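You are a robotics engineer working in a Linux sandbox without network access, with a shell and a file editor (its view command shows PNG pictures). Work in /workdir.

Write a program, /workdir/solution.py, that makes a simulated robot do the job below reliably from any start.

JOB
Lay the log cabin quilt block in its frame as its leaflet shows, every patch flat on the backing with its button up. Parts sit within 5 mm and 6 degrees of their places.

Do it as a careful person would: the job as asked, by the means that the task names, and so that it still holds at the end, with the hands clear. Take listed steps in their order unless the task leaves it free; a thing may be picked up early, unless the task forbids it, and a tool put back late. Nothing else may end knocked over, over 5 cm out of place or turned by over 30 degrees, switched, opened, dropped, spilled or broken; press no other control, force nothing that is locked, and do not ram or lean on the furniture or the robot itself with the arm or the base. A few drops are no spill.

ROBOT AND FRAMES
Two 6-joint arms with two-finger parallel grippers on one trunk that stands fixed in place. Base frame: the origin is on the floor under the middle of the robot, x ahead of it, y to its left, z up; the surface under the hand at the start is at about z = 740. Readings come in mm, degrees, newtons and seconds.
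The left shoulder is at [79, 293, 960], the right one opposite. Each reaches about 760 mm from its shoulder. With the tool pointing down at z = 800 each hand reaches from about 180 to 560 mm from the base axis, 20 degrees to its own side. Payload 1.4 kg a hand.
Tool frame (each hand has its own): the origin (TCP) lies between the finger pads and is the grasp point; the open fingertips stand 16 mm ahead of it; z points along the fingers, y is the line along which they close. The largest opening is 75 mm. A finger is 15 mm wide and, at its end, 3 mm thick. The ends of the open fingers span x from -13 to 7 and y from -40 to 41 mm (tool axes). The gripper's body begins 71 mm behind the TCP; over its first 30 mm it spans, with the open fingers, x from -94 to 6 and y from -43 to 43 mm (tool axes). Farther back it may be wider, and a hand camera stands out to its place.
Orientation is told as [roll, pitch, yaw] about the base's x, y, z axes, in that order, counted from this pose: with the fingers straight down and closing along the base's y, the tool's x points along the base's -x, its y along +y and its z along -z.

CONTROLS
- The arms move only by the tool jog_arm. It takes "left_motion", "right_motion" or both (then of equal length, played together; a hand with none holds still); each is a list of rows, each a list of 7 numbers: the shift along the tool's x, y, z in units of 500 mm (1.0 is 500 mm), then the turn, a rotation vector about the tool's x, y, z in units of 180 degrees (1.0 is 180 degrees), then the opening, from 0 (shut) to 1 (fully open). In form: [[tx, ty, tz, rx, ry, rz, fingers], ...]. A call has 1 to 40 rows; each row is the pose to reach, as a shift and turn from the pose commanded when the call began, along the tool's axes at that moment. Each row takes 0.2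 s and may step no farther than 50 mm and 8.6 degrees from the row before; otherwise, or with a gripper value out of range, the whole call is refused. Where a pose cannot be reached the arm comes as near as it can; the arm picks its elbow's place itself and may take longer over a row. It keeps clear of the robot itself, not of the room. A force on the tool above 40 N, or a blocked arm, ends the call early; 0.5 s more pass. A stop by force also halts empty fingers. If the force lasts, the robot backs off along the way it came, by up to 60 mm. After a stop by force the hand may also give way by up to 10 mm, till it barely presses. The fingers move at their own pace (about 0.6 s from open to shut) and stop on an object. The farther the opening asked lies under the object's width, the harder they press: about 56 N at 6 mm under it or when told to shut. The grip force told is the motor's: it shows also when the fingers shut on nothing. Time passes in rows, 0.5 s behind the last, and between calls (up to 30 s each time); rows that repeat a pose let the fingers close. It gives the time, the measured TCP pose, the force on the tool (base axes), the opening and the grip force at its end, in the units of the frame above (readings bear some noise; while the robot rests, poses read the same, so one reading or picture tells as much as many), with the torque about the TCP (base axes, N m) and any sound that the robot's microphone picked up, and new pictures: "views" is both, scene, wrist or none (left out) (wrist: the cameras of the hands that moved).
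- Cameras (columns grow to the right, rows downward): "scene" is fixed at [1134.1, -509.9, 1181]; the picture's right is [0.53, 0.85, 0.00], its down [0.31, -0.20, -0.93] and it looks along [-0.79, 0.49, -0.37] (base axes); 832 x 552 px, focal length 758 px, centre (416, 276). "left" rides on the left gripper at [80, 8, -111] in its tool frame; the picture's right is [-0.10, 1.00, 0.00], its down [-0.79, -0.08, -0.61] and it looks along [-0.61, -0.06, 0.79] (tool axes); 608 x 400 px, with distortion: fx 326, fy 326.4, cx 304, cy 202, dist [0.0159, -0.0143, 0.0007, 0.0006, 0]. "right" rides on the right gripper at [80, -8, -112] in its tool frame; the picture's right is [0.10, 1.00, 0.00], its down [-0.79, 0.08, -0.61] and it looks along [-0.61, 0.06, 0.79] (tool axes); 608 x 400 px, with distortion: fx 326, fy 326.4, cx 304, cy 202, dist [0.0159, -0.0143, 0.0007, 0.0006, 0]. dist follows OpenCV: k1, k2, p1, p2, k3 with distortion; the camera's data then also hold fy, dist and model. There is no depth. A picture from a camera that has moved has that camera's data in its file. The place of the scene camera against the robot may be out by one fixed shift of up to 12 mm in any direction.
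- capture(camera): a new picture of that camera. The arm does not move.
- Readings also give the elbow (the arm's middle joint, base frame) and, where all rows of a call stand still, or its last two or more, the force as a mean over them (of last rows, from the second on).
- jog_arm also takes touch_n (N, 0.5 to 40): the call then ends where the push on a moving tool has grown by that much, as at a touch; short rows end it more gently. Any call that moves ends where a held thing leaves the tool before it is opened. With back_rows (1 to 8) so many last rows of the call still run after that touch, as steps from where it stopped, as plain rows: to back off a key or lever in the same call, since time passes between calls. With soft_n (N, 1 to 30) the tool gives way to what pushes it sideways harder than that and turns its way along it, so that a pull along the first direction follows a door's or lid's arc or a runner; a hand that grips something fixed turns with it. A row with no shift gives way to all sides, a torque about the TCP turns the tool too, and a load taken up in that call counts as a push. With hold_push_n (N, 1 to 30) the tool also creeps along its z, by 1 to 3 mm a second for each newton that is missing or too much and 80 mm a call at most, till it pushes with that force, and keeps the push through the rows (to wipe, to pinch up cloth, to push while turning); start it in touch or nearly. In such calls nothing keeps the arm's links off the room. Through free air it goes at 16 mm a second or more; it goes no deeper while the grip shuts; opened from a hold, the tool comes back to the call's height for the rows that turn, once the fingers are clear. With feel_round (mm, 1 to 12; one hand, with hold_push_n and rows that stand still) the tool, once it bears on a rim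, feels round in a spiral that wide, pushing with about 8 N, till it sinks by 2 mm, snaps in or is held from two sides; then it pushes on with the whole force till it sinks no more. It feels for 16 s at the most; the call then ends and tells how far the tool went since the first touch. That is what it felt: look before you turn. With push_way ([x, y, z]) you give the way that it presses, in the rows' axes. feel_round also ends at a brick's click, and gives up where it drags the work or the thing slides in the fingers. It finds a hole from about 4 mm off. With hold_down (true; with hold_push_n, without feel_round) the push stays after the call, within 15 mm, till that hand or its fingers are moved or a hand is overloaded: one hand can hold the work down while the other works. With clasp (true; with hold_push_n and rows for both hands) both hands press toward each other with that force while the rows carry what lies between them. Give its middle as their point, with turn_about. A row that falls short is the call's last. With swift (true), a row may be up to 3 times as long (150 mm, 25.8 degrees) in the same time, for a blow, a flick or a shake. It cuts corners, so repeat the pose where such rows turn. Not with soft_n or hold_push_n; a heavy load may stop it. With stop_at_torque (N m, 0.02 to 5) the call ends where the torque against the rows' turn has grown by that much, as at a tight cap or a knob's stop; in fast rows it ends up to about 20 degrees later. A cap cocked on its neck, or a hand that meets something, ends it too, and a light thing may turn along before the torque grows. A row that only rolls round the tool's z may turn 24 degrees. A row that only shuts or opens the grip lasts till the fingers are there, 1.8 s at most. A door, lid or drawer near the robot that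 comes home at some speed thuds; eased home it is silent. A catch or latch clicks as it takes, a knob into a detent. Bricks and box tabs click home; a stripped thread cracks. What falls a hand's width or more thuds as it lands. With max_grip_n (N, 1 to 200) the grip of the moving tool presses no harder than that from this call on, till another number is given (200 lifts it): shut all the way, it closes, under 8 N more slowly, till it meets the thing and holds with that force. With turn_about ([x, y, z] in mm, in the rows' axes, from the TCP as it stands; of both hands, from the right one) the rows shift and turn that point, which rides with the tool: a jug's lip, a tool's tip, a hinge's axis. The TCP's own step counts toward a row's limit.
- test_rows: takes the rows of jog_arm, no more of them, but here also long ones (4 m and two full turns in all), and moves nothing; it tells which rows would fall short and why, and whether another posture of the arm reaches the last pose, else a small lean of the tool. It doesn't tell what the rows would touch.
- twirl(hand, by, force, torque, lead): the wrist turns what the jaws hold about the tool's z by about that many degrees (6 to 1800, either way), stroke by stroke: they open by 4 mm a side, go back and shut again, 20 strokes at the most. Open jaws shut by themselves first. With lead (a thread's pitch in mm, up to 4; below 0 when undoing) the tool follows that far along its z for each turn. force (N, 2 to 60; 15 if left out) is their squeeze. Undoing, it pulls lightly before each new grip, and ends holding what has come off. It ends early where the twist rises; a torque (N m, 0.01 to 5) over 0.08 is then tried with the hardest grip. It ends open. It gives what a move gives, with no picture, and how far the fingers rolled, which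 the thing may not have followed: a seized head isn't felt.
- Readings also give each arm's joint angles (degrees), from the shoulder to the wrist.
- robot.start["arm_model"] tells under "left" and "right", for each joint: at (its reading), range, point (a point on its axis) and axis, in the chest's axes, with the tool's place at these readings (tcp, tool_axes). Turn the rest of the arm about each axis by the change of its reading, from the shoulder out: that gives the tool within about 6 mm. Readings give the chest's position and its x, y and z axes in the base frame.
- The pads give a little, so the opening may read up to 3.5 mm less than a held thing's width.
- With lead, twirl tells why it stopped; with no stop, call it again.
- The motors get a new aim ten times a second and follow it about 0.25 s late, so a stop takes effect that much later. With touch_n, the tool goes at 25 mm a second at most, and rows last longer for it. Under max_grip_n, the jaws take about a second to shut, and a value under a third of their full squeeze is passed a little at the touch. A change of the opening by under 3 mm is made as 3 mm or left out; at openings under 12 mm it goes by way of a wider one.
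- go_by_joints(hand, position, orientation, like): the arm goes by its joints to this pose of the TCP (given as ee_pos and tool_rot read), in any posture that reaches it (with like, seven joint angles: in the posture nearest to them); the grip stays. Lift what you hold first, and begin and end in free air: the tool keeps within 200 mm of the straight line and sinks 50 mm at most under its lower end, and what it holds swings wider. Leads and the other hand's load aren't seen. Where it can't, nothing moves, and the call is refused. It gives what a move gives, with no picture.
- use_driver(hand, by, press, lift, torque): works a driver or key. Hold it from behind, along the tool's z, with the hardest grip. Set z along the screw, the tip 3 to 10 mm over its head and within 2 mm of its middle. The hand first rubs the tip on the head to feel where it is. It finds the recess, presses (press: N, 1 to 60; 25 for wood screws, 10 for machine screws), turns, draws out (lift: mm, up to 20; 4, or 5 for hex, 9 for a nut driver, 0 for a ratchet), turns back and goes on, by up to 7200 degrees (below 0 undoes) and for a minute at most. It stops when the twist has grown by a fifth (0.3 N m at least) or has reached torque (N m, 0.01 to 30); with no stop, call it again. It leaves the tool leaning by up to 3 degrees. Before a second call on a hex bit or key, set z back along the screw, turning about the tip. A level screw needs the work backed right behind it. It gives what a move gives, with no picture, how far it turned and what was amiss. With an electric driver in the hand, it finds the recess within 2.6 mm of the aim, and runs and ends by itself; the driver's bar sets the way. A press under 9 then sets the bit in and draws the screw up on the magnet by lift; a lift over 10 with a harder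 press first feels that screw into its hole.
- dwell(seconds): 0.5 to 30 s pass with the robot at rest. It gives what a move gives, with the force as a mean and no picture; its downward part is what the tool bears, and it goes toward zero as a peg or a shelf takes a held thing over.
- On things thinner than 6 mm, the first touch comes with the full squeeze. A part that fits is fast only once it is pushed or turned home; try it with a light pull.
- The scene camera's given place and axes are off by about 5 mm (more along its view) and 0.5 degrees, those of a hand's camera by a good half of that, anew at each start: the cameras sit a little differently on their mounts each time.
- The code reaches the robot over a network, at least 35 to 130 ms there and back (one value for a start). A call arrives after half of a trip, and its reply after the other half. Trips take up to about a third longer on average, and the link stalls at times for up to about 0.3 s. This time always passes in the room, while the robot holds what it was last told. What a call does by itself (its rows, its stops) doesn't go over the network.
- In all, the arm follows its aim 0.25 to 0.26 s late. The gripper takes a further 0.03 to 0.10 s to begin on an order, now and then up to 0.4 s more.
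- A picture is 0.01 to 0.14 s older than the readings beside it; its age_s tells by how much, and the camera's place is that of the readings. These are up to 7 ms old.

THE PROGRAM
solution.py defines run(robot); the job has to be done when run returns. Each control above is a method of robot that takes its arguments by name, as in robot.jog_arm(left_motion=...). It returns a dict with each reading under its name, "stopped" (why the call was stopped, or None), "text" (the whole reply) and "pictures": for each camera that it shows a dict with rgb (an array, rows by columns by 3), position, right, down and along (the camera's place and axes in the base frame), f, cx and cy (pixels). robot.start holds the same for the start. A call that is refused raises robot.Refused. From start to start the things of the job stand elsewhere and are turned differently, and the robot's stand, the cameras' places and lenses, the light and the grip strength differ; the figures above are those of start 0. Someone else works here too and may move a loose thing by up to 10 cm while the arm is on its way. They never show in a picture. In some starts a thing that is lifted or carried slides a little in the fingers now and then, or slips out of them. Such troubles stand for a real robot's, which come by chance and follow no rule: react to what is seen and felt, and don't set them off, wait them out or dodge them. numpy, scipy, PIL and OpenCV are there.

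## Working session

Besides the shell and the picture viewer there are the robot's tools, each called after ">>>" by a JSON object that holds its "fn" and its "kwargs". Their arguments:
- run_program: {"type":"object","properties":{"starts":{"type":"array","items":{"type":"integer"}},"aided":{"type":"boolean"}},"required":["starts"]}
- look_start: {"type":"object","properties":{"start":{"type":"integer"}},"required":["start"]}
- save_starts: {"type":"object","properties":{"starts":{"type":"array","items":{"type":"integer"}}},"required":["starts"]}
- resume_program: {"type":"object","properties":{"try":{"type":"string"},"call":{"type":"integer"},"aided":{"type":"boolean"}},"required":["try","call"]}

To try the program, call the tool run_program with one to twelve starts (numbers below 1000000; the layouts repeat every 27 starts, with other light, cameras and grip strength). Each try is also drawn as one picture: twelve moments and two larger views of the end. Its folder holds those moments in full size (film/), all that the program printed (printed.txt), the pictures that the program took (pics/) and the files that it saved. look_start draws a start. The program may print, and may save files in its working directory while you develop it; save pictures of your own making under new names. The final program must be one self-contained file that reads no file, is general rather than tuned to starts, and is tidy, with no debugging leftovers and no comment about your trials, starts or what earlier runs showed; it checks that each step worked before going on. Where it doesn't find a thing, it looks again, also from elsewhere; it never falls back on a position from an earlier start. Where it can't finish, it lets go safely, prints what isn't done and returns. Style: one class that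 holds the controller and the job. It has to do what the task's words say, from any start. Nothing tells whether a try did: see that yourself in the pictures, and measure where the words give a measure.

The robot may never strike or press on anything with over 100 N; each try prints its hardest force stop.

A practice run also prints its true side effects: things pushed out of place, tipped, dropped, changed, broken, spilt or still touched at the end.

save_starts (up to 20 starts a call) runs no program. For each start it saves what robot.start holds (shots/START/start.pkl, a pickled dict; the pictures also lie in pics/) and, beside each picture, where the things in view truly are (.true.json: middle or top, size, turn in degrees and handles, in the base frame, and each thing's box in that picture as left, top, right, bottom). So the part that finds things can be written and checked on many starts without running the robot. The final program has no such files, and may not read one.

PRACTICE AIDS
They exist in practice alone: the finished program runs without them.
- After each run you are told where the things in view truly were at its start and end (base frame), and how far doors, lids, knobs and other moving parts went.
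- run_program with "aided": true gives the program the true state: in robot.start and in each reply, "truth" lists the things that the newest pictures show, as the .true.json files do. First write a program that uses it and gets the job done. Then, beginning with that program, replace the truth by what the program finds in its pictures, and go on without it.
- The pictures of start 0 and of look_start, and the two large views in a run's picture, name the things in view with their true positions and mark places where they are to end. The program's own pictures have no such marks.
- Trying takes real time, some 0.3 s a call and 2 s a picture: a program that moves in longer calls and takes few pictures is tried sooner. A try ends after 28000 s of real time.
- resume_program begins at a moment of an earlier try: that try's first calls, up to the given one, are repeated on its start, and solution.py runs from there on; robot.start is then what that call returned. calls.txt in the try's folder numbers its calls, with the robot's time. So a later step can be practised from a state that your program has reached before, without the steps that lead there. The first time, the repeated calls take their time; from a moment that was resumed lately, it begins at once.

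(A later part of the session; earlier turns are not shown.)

View /workdir/dev/ov0.png

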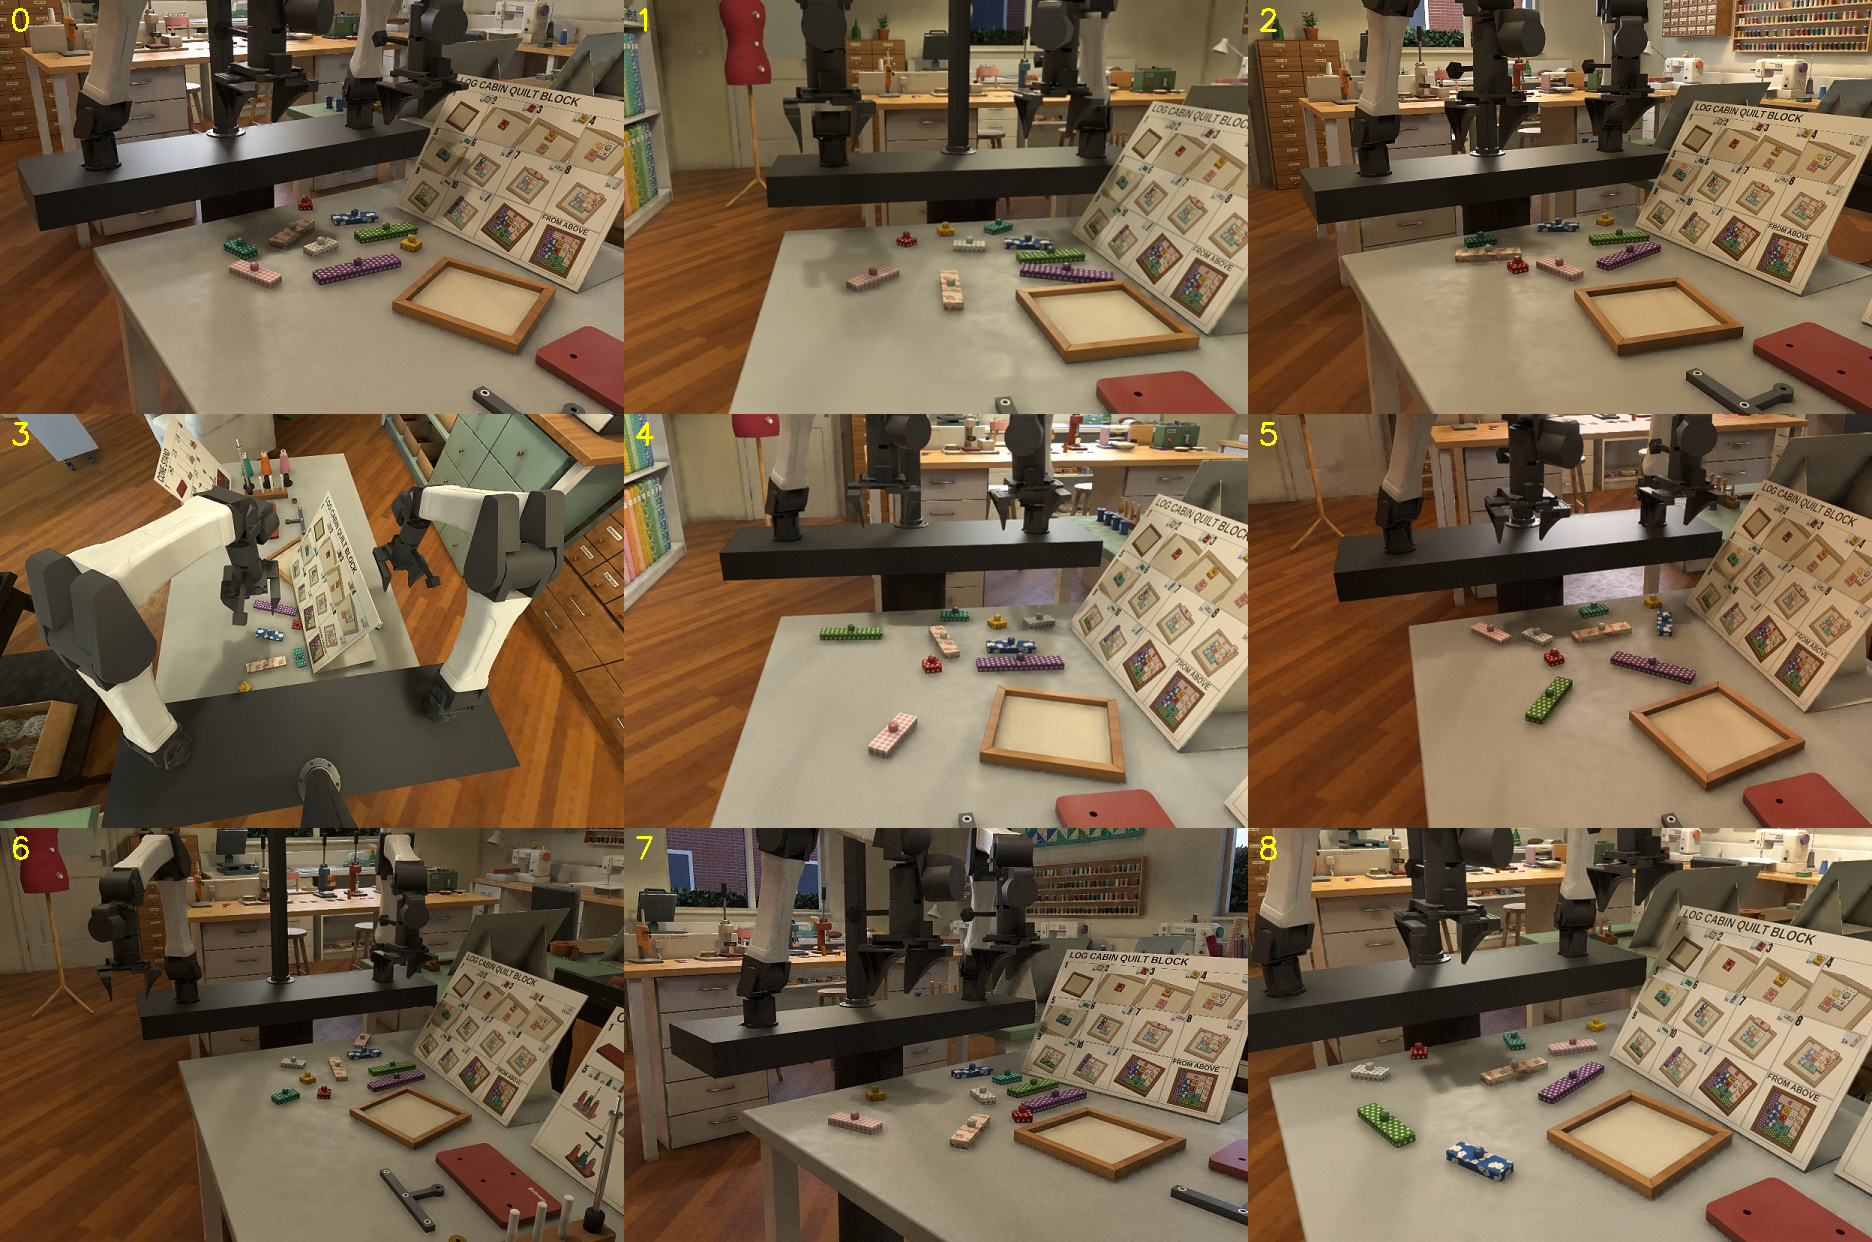

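View /workdir/dev/ov9.png

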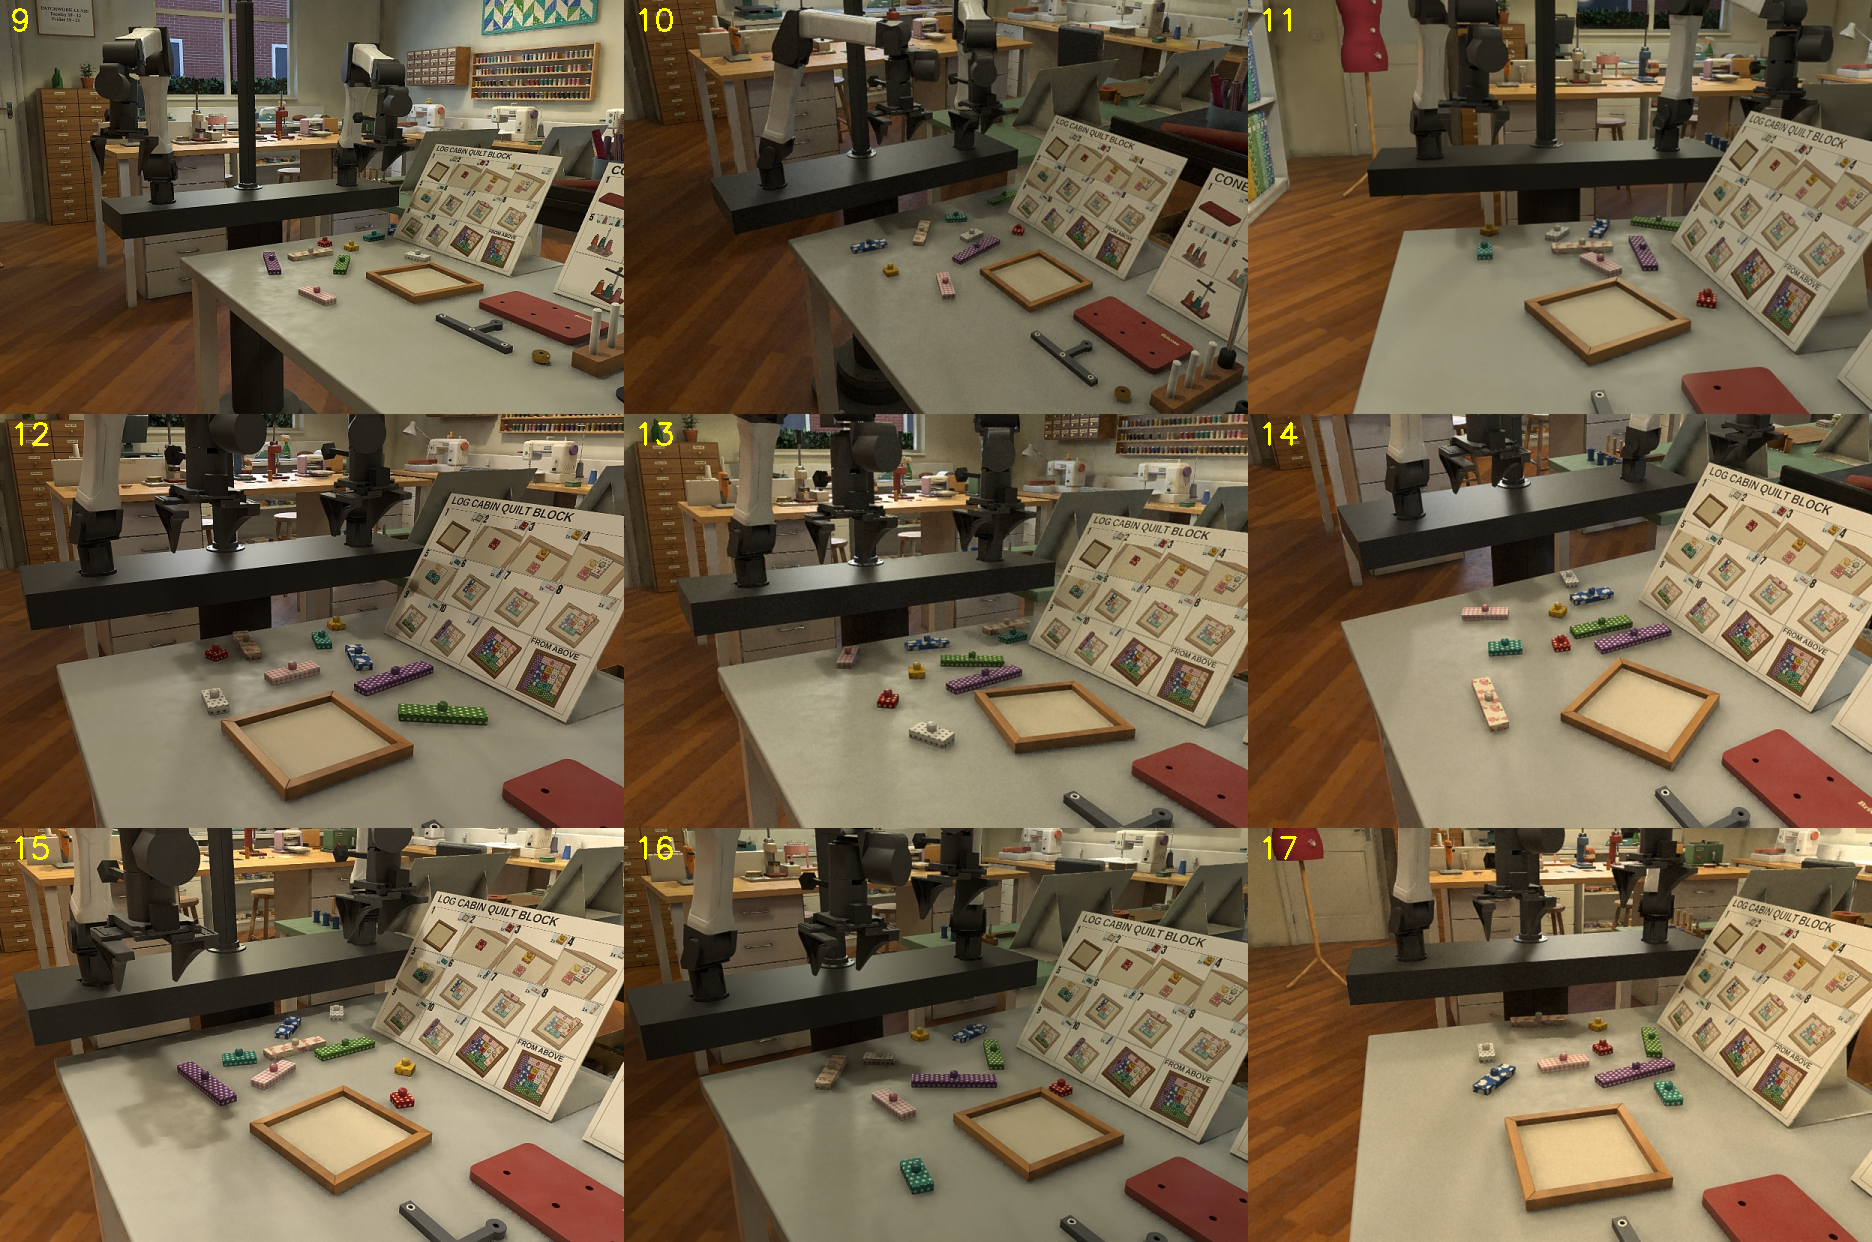

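View /workdir/dev/ov18.png

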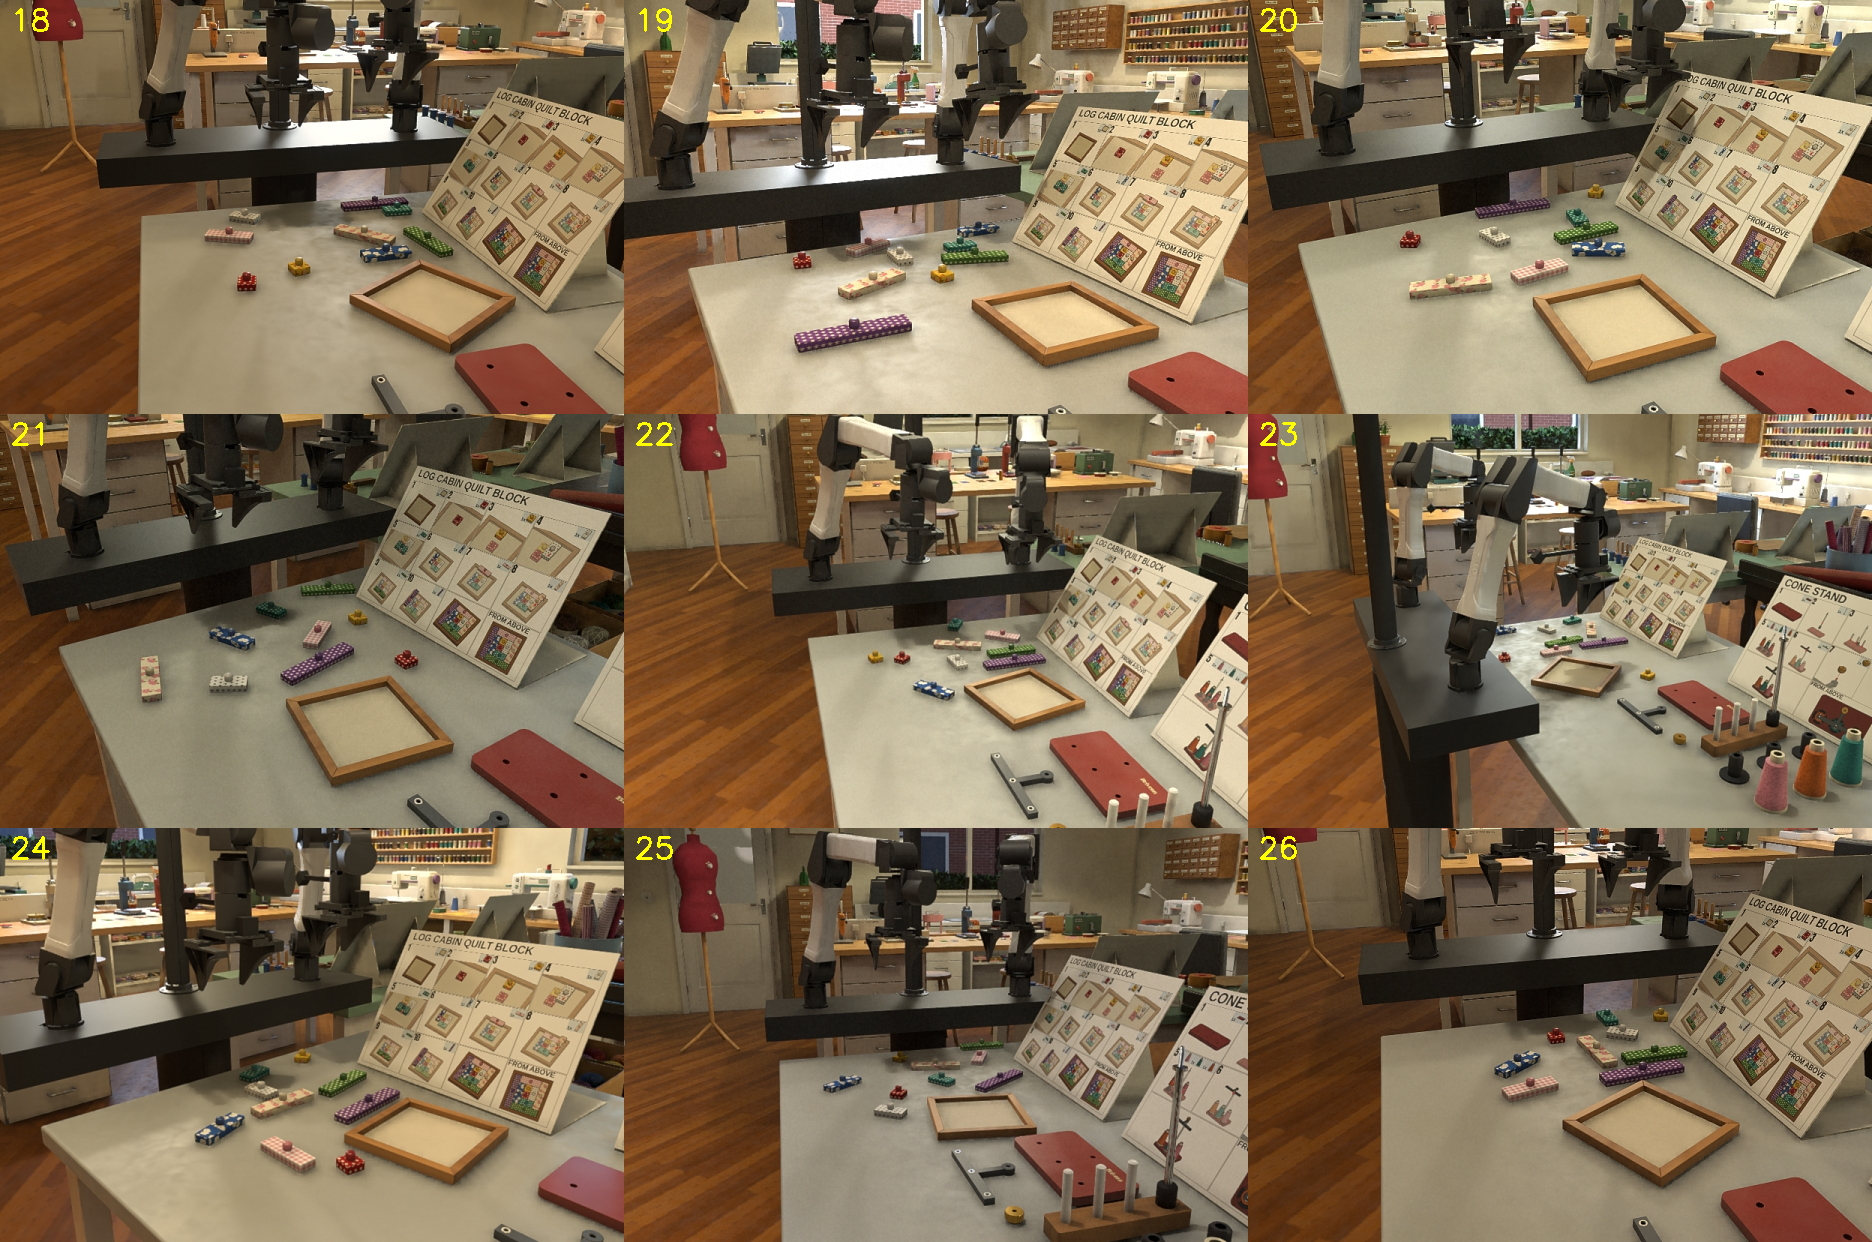

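>>> {"fn": "look_start", "kwargs": {"start": 3}}

```text
clock: 0.0
left_ee_pos: [322.5, 90.2, 959.0]
left_tool_rot: [0.0, -0.5, -0.2]
left_wrist_force: [0.8, -0.3, 0.0]
left_moment: [-0.01, -0.04, 0.0]
left_opening: 75.0
left_grip_force: 0.1
left_joint angles: [34.5, 21.7, 0.0, 83.3, 74.6, 90.2, 34.3]
left_elbow: [157.1, 232.8, 1204.9]
right_ee_pos: [398.3, -302.7, 882.1]
right_tool_rot: [-0.3, 0.1, -0.1]
right_wrist_force: [-0.4, 0.4, -0.2]
right_moment: [0.01, -0.02, 0.01]
right_opening: 75.0
right_grip_force: 0.2
right_joint angles: [-0.3, 27.3, 0.0, 93.2, 59.7, 90.3, -0.2]
right_elbow: [201.0, -301.0, 1195.0]
chest position: [-0.1, -0.2, 960.0]
chest axes: [[1.0, 0.0, 0.0], [0.0, 1.0, 0.0], [0.0, 0.0, 1.0]]
head pan, tilt: [-8.1, 62.6]
pictures: runs/004_start3/pics/000_scene.png, runs/004_start3/pics/000_right.png, runs/004_start3/pics/000_left.png
```

View /workdir/runs/004_start3/pics/000_scene.png

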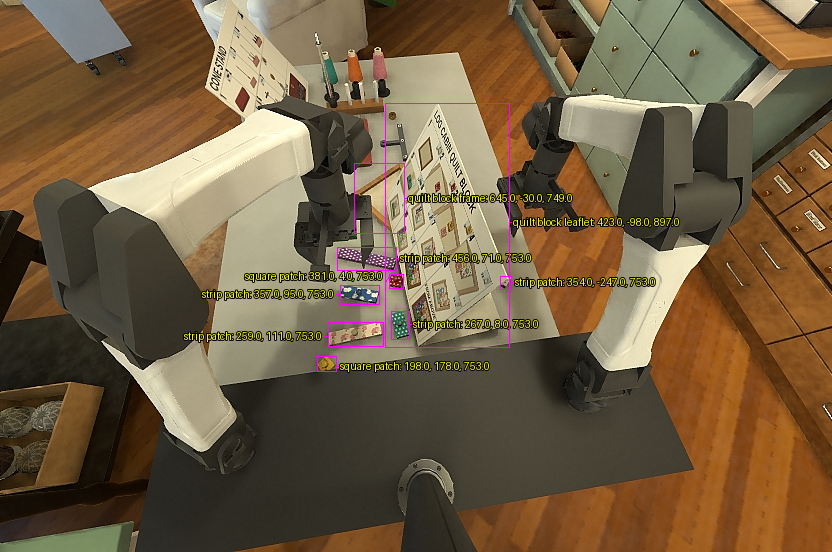

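```bash
cd /workdir; python3 -c "
import json,pickle,cv2,numpy as np
for s in (3,23,14):
  seen={}
  for c in ('scene','left','right'):
    for x in json.load(open(f'shots/{s}/pics/000_{c}.true.json'))['things']:
        seen[(x['name'],tuple(x['centre']))]=x
  for x in seen.values(): print(s,x['name'],x['centre'],x['size'],x['yaw'],x['tilt'],x['foot_top_z'])
d=pickle.load(open('shots/3/start.pkl','rb')); print(d.keys()); print({a:b for a,b in d['pictures']['scene'].items() if a!='rgb'})
a=np.hstack([cv2.imread(f'shots/3/pics/000_{c}.png') for c in ('left','right')])
b=np.hstack([cv2.imread(f'shots/23/pics/000_{c}.png') for c in ('left','right')])
cv2.imwrite('dev/t.png',np.vstack([a,b]))
im=cv2.imread('shots/21/pics/000_scene.png')[60:380,470:832]
cv2.imwrite('dev/t2.png',cv2.resize(im,None,fx=4,fy=4,interpolation=cv2.INTER_CUBIC))
"
```

```text
3 quilt block frame [645.0, -30.0, 749.0] [179.0, 179.0, 18.0] -146.0 0 [740.0, 758.0]
3 square patch [381.0, 4.0, 753.0] [30.0, 30.0, 26.0] -107.0 0 [740.0, 766.0]
3 square patch [198.0, 178.0, 753.0] [30.0, 30.0, 26.0] 37.0 0 [740.0, 766.0]
3 strip patch [354.0, -247.0, 753.0] [30.0, 60.0, 26.0] -40.0 0 [740.0, 766.0]
3 strip patch [267.0, 8.0, 753.0] [30.0, 60.0, 26.0] 97.0 0 [740.0, 766.0]
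3 strip patch [357.0, 95.0, 753.0] [30.0, 90.0, 26.0] -19.0 0 [740.0, 766.0]
3 strip patch [259.0, 111.0, 753.0] [30.0, 120.0, 26.0] -176.0 0 [740.0, 766.0]
3 strip patch [456.0, 71.0, 753.0] [30.0, 150.0, 26.0] -22.0 0 [740.0, 766.0]
3 quilt block leaflet [423.0, -98.0, 897.0] [420.0, 193.0, 265.0] -176.0 4 [757.0, 1038.0]
23 quilt block frame [397.0, -129.0, 749.0] [179.0, 179.0, 18.0] 132.0 0 [740.0, 758.0]
23 square patch [267.0, 60.0, 753.0] [30.0, 30.0, 26.0] 173.0 0 [740.0, 766.0]
23 square patch [562.0, -199.0, 753.0] [30.0, 30.0, 26.0] -152.0 0 [740.0, 766.0]
23 strip patch [469.0, 232.0, 753.0] [30.0, 60.0, 26.0] -160.0 0 [740.0, 766.0]
23 strip patch [580.0, 277.0, 753.0] [30.0, 60.0, 26.0] -78.0 0 [740.0, 766.0]
23 strip patch [334.0, 272.0, 753.0] [30.0, 90.0, 26.0] 95.0 0 [740.0, 766.0]
23 strip patch [417.0, 47.0, 753.0] [30.0, 90.0, 26.0] -90.0 0 [740.0, 766.0]
23 strip patch [596.0, 175.0, 753.0] [30.0, 120.0, 26.0] -26.0 0 [740.0, 766.0]
23 strip patch [472.0, 111.0, 753.0] [30.0, 120.0, 26.0] 96.0 0 [740.0, 766.0]
23 strip patch [575.0, 54.0, 753.0] [30.0, 150.0, 26.0] -93.0 0 [740.0, 766.0]
23 thread guide bar [458.0, -370.0, 746.0] [160.0, 78.0, 12.0] -90.0 0 [740.0, 752.0]
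23 cone stand base [587.0, -385.0, 748.0] [206.0, 115.0, 16.0] -90.0 0 [740.0, 756.0]
23 mast thumb nut [445.0, -495.0, 747.0] [26.0, 25.0, 15.0] -90.0 0 [740.0, 755.0]
23 spool pin [490.0, -550.0, 796.0] [12.0, 12.0, 80.0] -90.0 0 [756.0, 836.0]
23 spool pin [535.0, -550.0, 796.0] [12.0, 12.0, 80.0] -90.0 0 [756.0, 836.0]
14 quilt block frame [747.0, -150.0, 749.0] [179.0, 179.0, 18.0] -63.0 0 [740.0, 758.0]
14 square patch [531.0, -172.0, 753.0] [30.0, 30.0, 26.0] -15.0 0 [740.0, 766.0]
14 square patch [423.0, -121.0, 753.0] [30.0, 30.0, 26.0] -49.0 0 [740.0, 766.0]
14 strip patch [309.0, -32.0, 753.0] [30.0, 60.0, 26.0] -104.0 0 [740.0, 766.0]
14 strip patch [495.0, -265.0, 753.0] [30.0, 60.0, 26.0] -21.0 0 [740.0, 766.0]
14 strip patch [399.0, -29.0, 753.0] [30.0, 90.0, 26.0] -4.0 0 [740.0, 766.0]
14 strip patch [365.0, -250.0, 753.0] [30.0, 90.0, 26.0] -27.0 0 [740.0, 766.0]
14 strip patch [625.0, -349.0, 753.0] [30.0, 120.0, 26.0] 82.0 0 [740.0, 766.0]
14 strip patch [513.0, -76.0, 753.0] [30.0, 120.0, 26.0] -6.0 0 [740.0, 766.0]
14 strip patch [574.0, -45.0, 753.0] [30.0, 150.0, 26.0] -2.0 0 [740.0, 766.0]
dict_keys(['stopped', 'text', 'clock', 'left_ee_pos', 'left_tool_rot', 'left_wrist_force', 'left_moment', 'left_opening', 'left_grip_force', 'left_joint angles', 'left_elbow', 'right_ee_pos', 'right_tool_rot', 'right_wrist_force', 'right_moment', 'right_opening', 'right_grip_force', 'right_joint angles', 'right_elbow', 'chest position', 'chest axes', 'head pan, tilt', 'pictures', 'arm_model'])
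{'position': array([  24. ,  -10. , 1472.8]), 'right': array([-0.1408, -0.99  ,  0.    ]), 'down': array([-0.8792,  0.1251, -0.4598]), 'along': array([ 0.4552, -0.0647, -0.888 ]), 'f': 318.4, 'cx': 416.0, 'cy': 276.0, 'age_s': 0.11}
```

View /workdir/dev/t.png

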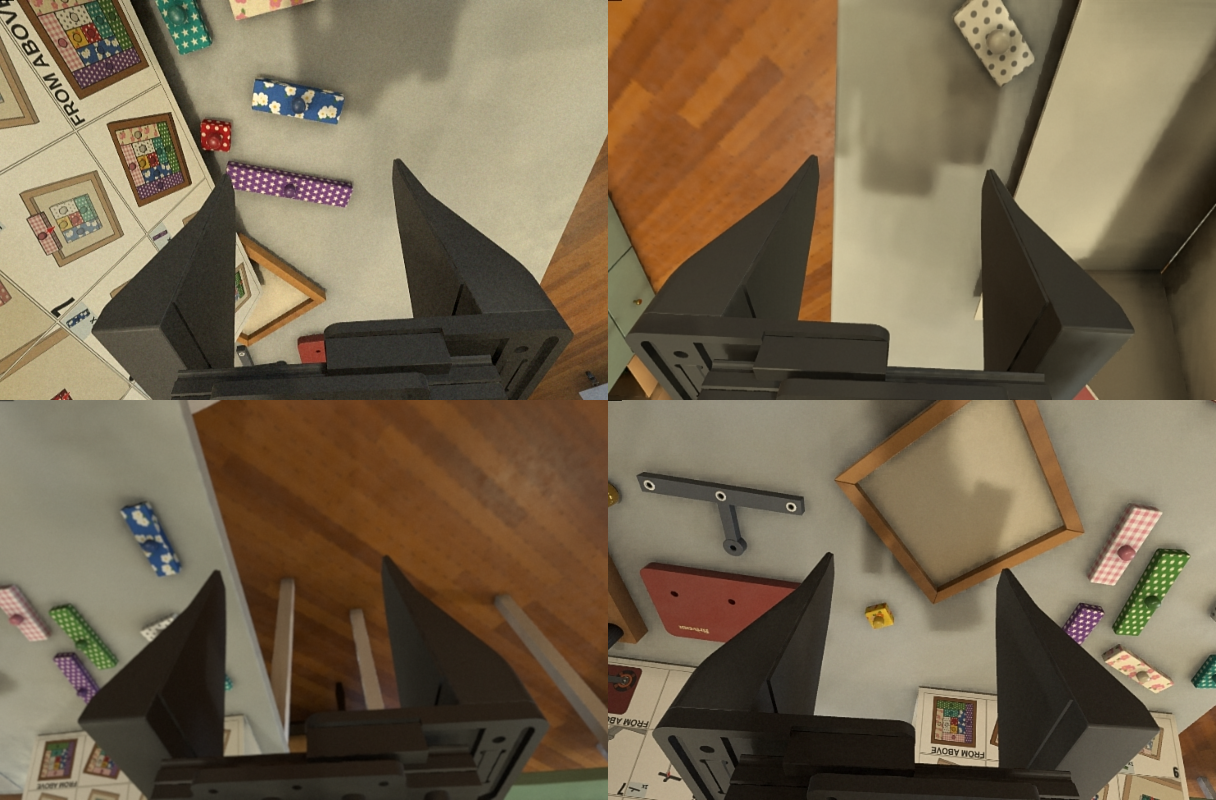

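View /workdir/dev/t2.png

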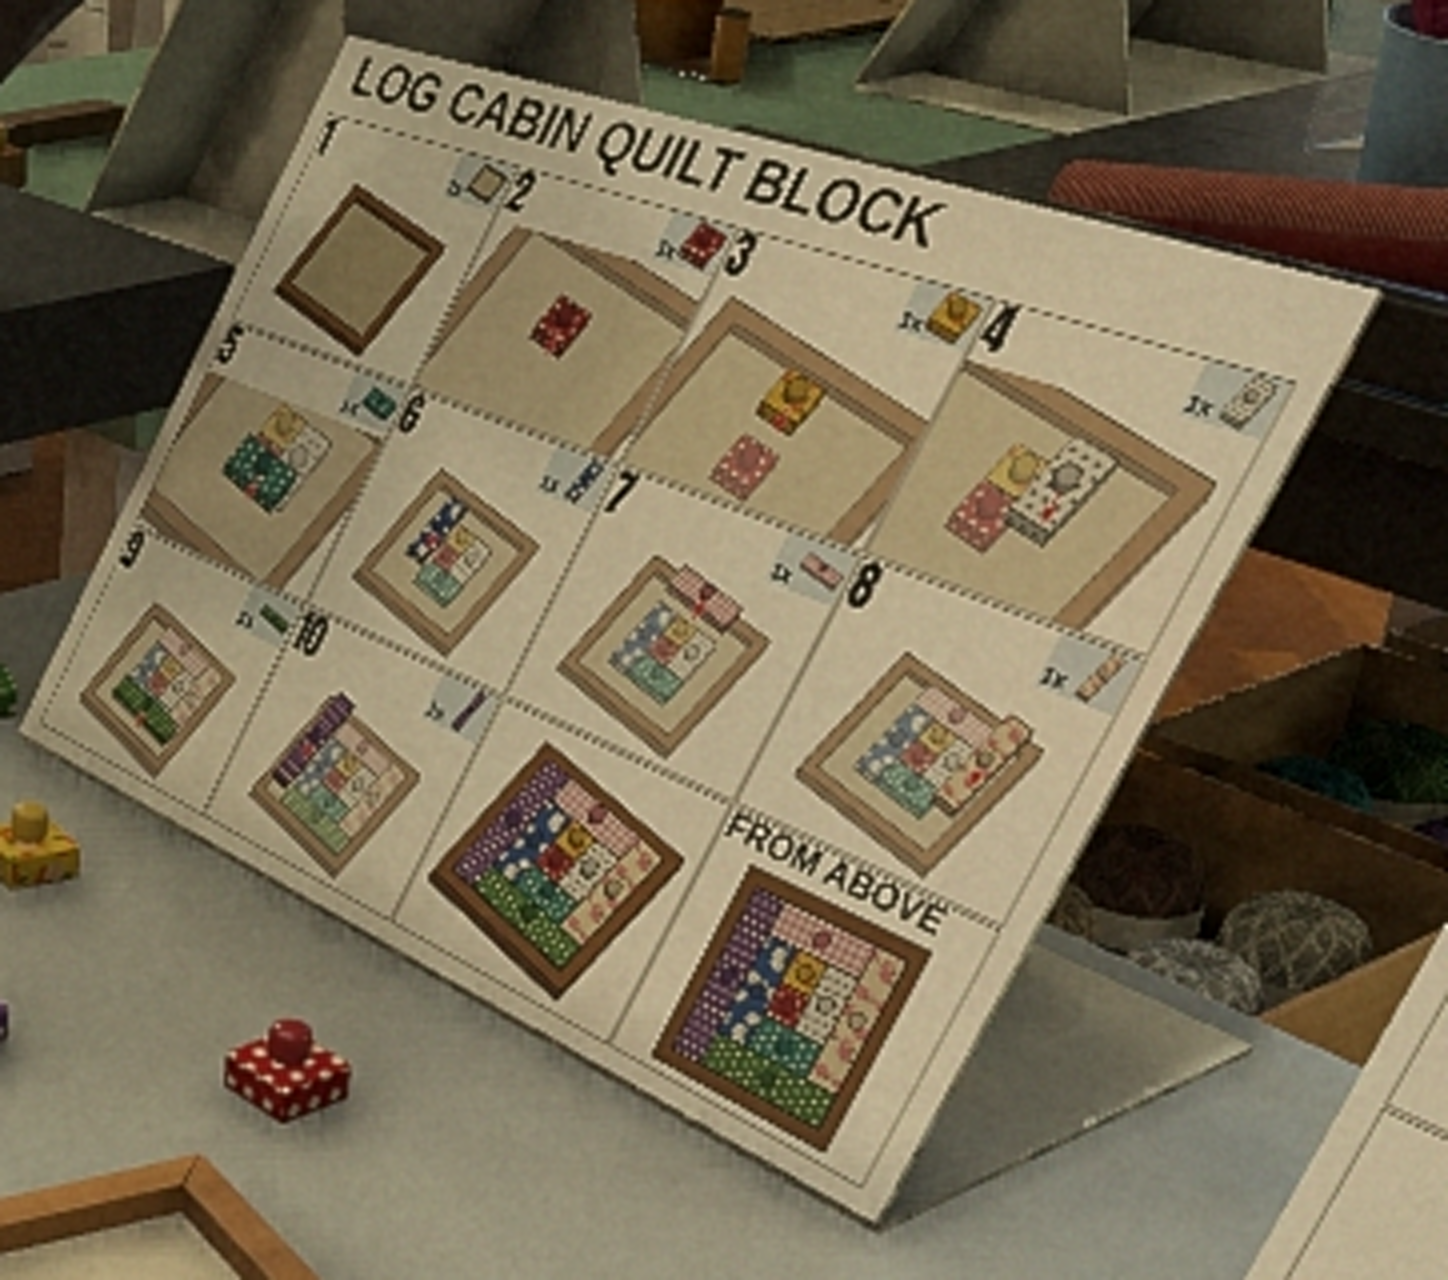

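```bash
cd /workdir; pip list 2>/dev/null | head -40; which gcc g++ cc; cat > dev/kin.py <<'E'
import numpy as np
from scipy.spatial.transform import Rotation as Rot
R0=np.diag([-1.,1,-1])
def rpy2R(r): return Rot.from_euler('xyz',r,degrees=True).as_matrix()@R0
def tool(yaw,tilt): return Rot.from_euler('z',yaw,degrees=True).as_matrix()@Rot.from_euler('y',-tilt,degrees=True).as_matrix()@R0
def ik(side,p,R):
    base=np.array([60,300*side,960.])
    x,y,z=R.T
    W=p-166.6*z-44*x-base
    az=np.arctan2(W[1],W[0]); r=np.hypot(W[0],W[1])
    e=np.array([np.cos(az),np.sin(az),0]); t=np.array([-e[1],e[0],0])
    s=np.arctan2(z@e,z[2]) % (2*np.pi)
    lean=np.degrees(np.arcsin(z@t))
    u=np.array([np.sin(s),np.cos(s)])
    P=np.array([r-20,W[2]])-73.8*u
    d=np.hypot(*P)
    n=np.cos(s)*e-np.sin(s)*np.array([0,0,1.])
    roll=np.degrees(np.arctan2(np.cross(n,x)@z,n@x))
    c=(d*d-264**2-252.2**2)/(2*264*252.2)
    b=np.degrees(np.arccos(np.clip(c,-1,1)))
    q2=np.degrees(np.arctan2(P[0],P[1])-np.arctan2(252.2*np.sin(np.radians(b)),264+252.2*np.cos(np.radians(b))))
    q4=b+13.77
    return d,np.array([np.degrees(az),q2,q4,np.degrees(s)-q2-q4,lean,roll])
if __name__=='__main__':
    print(ik(-1,np.array([317.3,-105.3,981.8]),rpy2R([0.4,-0.1,0])))
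    print(ik(1,np.array([355.3, 171.7, 958.9]),rpy2R([-0.3,-0.1,0])))
    print('yaw rel',[t for t in range(-30,51,10)])
    for yaw in range(0,181,15):
        row=[]
        for tilt in range(-30,51,10):
            best=0
            for r in range(300,800,2):
                d,q=ik(-1,np.array([60+r,-300,765.]),tool(yaw,tilt))
                if d<510 and abs(q[5])<116 and abs(q[3])<87: best=r
            row.append(best)
        print(yaw,row)
E
python3 dev/kin.py
cat > dev/leaf.py <<'E'
import json,pickle,numpy as np,cv2
ims=[]
for s in range(40):
    t=json.load(open(f'shots/{s}/pics/000_scene.true.json'))['things']
    d=pickle.load(open(f'shots/{s}/start.pkl','rb'))['pictures']['scene']
    L=[x for x in t if 'leaflet' in x['name']]
    if not L or L[0]['tilt']: continue
    L=L[0]; a=np.radians(L['yaw']); ex=np.array([np.cos(a),np.sin(a),0]); ey=np.array([-np.sin(a),np.cos(a),0])
    c=np.array(L['centre']); o=c-96.5*ey; o[2]=740
    up=np.array([0,0,np.sin(np.radians(60))])+ey*np.cos(np.radians(60))
    u,v=np.meshgrid(np.arange(-10,220,.8),np.arange(115,-5,-.8))
    P=o+u[...,None]*ex+v[...,None]*up-d['position']
    z=P@d['along']; mx=(P@d['right'])/z*d['f']+d['cx']; my=(P@d['down'])/z*d['f']+d['cy']
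    im=cv2.remap(d['rgb'][...,::-1].copy(),mx.astype('f4'),my.astype('f4'),cv2.INTER_CUBIC)
    cv2.putText(im,str(s),(2,14),0,.5,(0,0,255),1); ims.append(im)
ims=ims[:30]
cv2.imwrite('dev/t.png',np.vstack([np.hstack(ims[i:i+5]) for i in range(0,30,5)]))
E
python3 dev/leaf.py
```

```text
(np.float64(427.4034152233995), array([32.73940509, 18.91587469, 82.00664936, 78.7770333 ,  0.28237347,
       32.73979637]))
(np.float64(417.37594635764316), array([-20.60037325,  19.90140321,  85.88187259,  74.01756374,
        -0.24563237, -20.60053836]))
yaw rel [-30, -20, -10, 0, 10, 20, 30, 40, 50]
0 [352, 402, 442, 482, 526, 568, 610, 650, 684]
15 [356, 406, 446, 484, 526, 566, 608, 646, 680]
30 [372, 418, 452, 488, 526, 562, 598, 634, 664]
45 [396, 434, 464, 494, 526, 556, 584, 612, 638]
60 [430, 456, 480, 504, 526, 546, 566, 584, 600]
75 [464, 482, 500, 514, 526, 536, 544, 550, 552]
90 [504, 514, 522, 526, 526, 526, 522, 514, 502]
105 [550, 548, 544, 536, 528, 514, 500, 0, 0]
120 [592, 580, 566, 548, 0, 0, 0, 0, 0]
135 [0, 0, 0, 0, 0, 0, 0, 0, 0]
150 [0, 0, 0, 0, 0, 0, 0, 0, 0]
165 [0, 0, 0, 0, 0, 0, 0, 0, 0]
180 [0, 0, 0, 0, 0, 0, 0, 0, 0]which: no gcc in (/usr/local/sbin:/usr/local/bin:/usr/sbin:/usr/bin:/sbin:/bin)
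which: no g++ in (/usr/local/sbin:/usr/local/bin:/usr/sbin:/usr/bin:/sbin:/bin)
which: no cc in (/usr/local/sbin:/usr/local/bin:/usr/sbin:/usr/bin:/sbin:/bin)
```

View /workdir/dev/t.png

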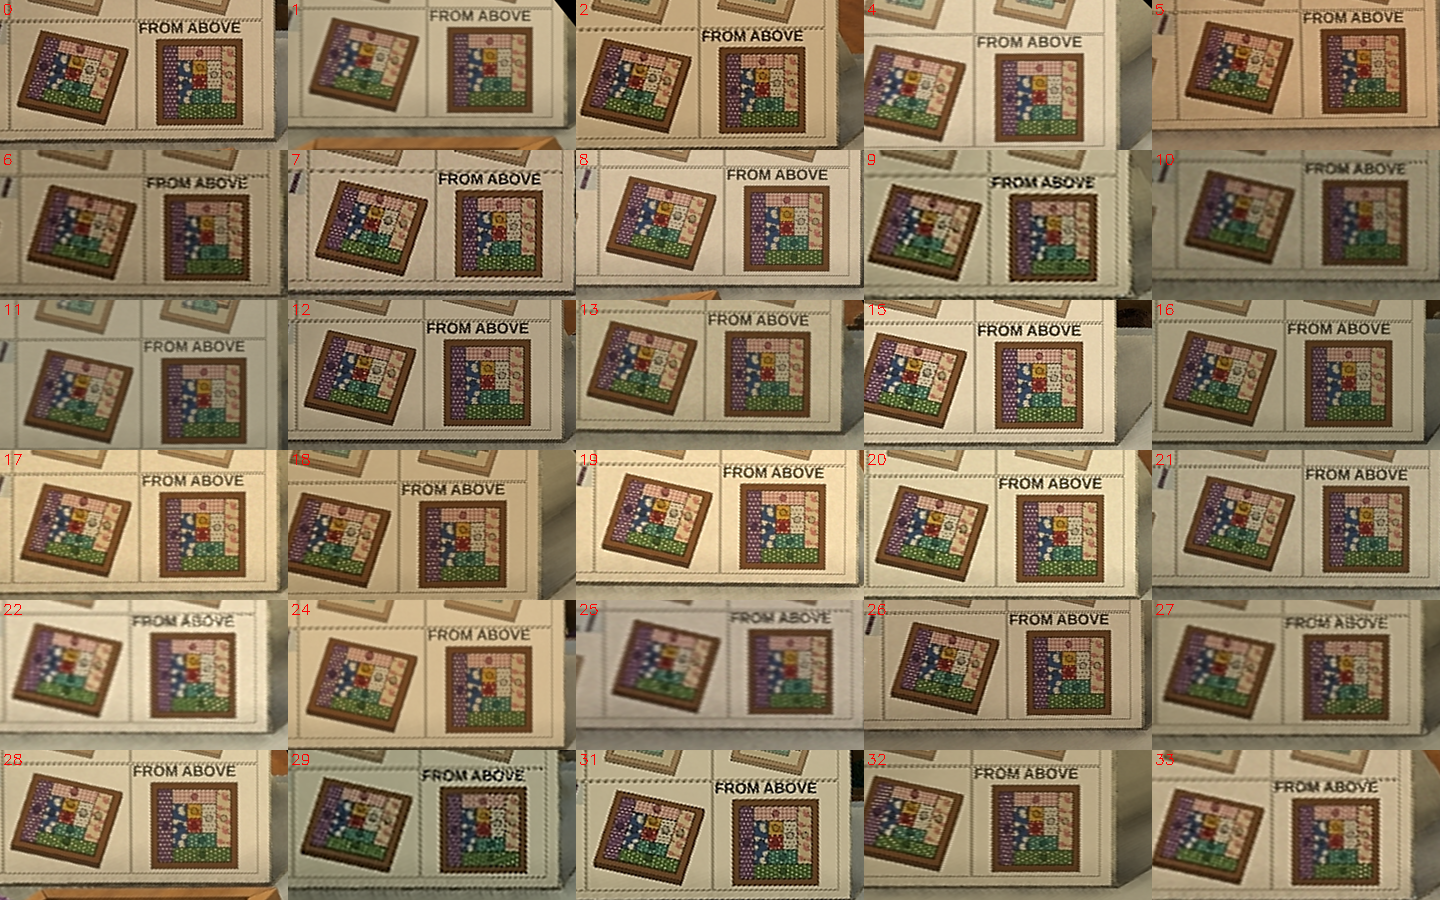

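```bash
cd /workdir; cat > dev/harness.py <<'E'
import numpy as np, pickle, time
from scipy.spatial.transform import Rotation as Rot
R0=np.diag([-1.,1,-1])
def rpy2R(r): return Rot.from_euler('xyz',r,degrees=True).as_matrix()@R0
def tool(yaw,tilt=0): return Rot.from_euler('z',yaw,degrees=True).as_matrix()@Rot.from_euler('y',-tilt,degrees=True).as_matrix()@R0
np.set_printoptions(precision=2,suppress=True,linewidth=160)
class H:
    def __init__(s,robot):
        s.r=robot; s.st=robot.start; s.log=[('start',None,robot.start)]
        s.cmd={h:s.pose(h) for h in ('left','right')}; s.op={'left':1.,'right':1.}
    def pose(s,h): return np.array(s.st[h+'_ee_pos'],float),rpy2R(s.st[h+'_tool_rot'])
    def go(s,h,p=None,R=None,op=None,step=30,rstep=7,hold=0,tag='',**kw):
        p0,Rc=s.cmd[h]
        p=p0 if p is None else np.array(p,float); R=Rc if R is None else R
        if op is not None: s.op[h]=op
        d=Rc.T@(p-p0); w=Rot.from_matrix(Rc.T@R).as_rotvec(degrees=True)
        n=int(max(1,np.ceil(np.linalg.norm(d)/step),np.ceil(np.linalg.norm(w)/rstep)))
        rows=[list(d*min(1,(i+1)/n)/500)+list(w*min(1,(i+1)/n)/180)+[s.op[h]] for i in range(n+hold)]
        t=time.time()
        s.st=s.r.jog_arm(**{h+'_motion':rows},**kw)
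        s.cmd[h]=(p,R); s.log.append((tag,(h,p,R),s.st))
        pm,Rm=s.pose(h)
        print(tag,'t',s.st['clock'],'cmd',p,'err',pm-p,'rot',Rot.from_matrix(Rm@R.T).as_rotvec(degrees=True),'F',s.st[h+'_wrist_force'],'op',s.st[h+'_opening'],s.st[h+'_grip_force'],s.st['stopped'])
        return s.st
    def save(s): pickle.dump(s.log,open('log.pkl','wb'))
E
cat dev/harness.py > solution.py; cat >> solution.py <<'E'
def run(robot):
    h=H(robot); A='right'
    try:
        h.go(A,hold=1,tag='still')
        r=h.go(A,[380,-100,960],tool(20,-20),tag='s1',views='wrist'); print(r['text'])
        h.go(A,[450,-50,950],tool(30,-10),tag='s2',views='wrist')
        h.go(A,[560,20,900],tool(35,20),tag='s3',views='both')
        h.go(A,[405,-160,860],tool(21,0),tag='p1',views='wrist')
        h.go(A,[405,-160,820],tag='p2',views='wrist')
        h.go(A,[405,-160,800],op=.4,tag='p3',views='both')
        p=np.array([405,-160,800.])
        for ax in range(3):
            for d in [1]*8+[-1]*10+[2,2,2,-2,-2]:
                p[ax]+=d; h.go(A,p.copy(),tag='ax%d'%ax)
        for y in [22,23,24,25,26,25,24,23,22,21]:
            h.go(A,R=tool(y),tag='yaw')
        h.go(A,[405,-160,800],tool(81),tag='y81',views='wrist')
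        h.go(A,[405,-160,800],tool(-39),tag='y-39',views='wrist')
        h.go(A,[379,-18,810],tool(40),tag='white',views='wrist')
        h.go(A,[298,-27,810],tool(40),tag='cream',views='wrist')
        h.go(A,[478,-11,810],tool(35,10),tag='purple',views='wrist')
        h.go(A,[560,20,820],tool(33,30),tag='frame',views='both')
        r=h.go(A,[700,100,850],tool(33,30),tag='far'); print(r['text'])
        h.go(A,hold=1,tag='still')
        h.go(A,[500,0,900],tool(33,30),tag='back')
        r=robot.capture(camera='right'); print(r.keys(), r['text'])
    finally: h.save()
E
```

```text
(no output)
```

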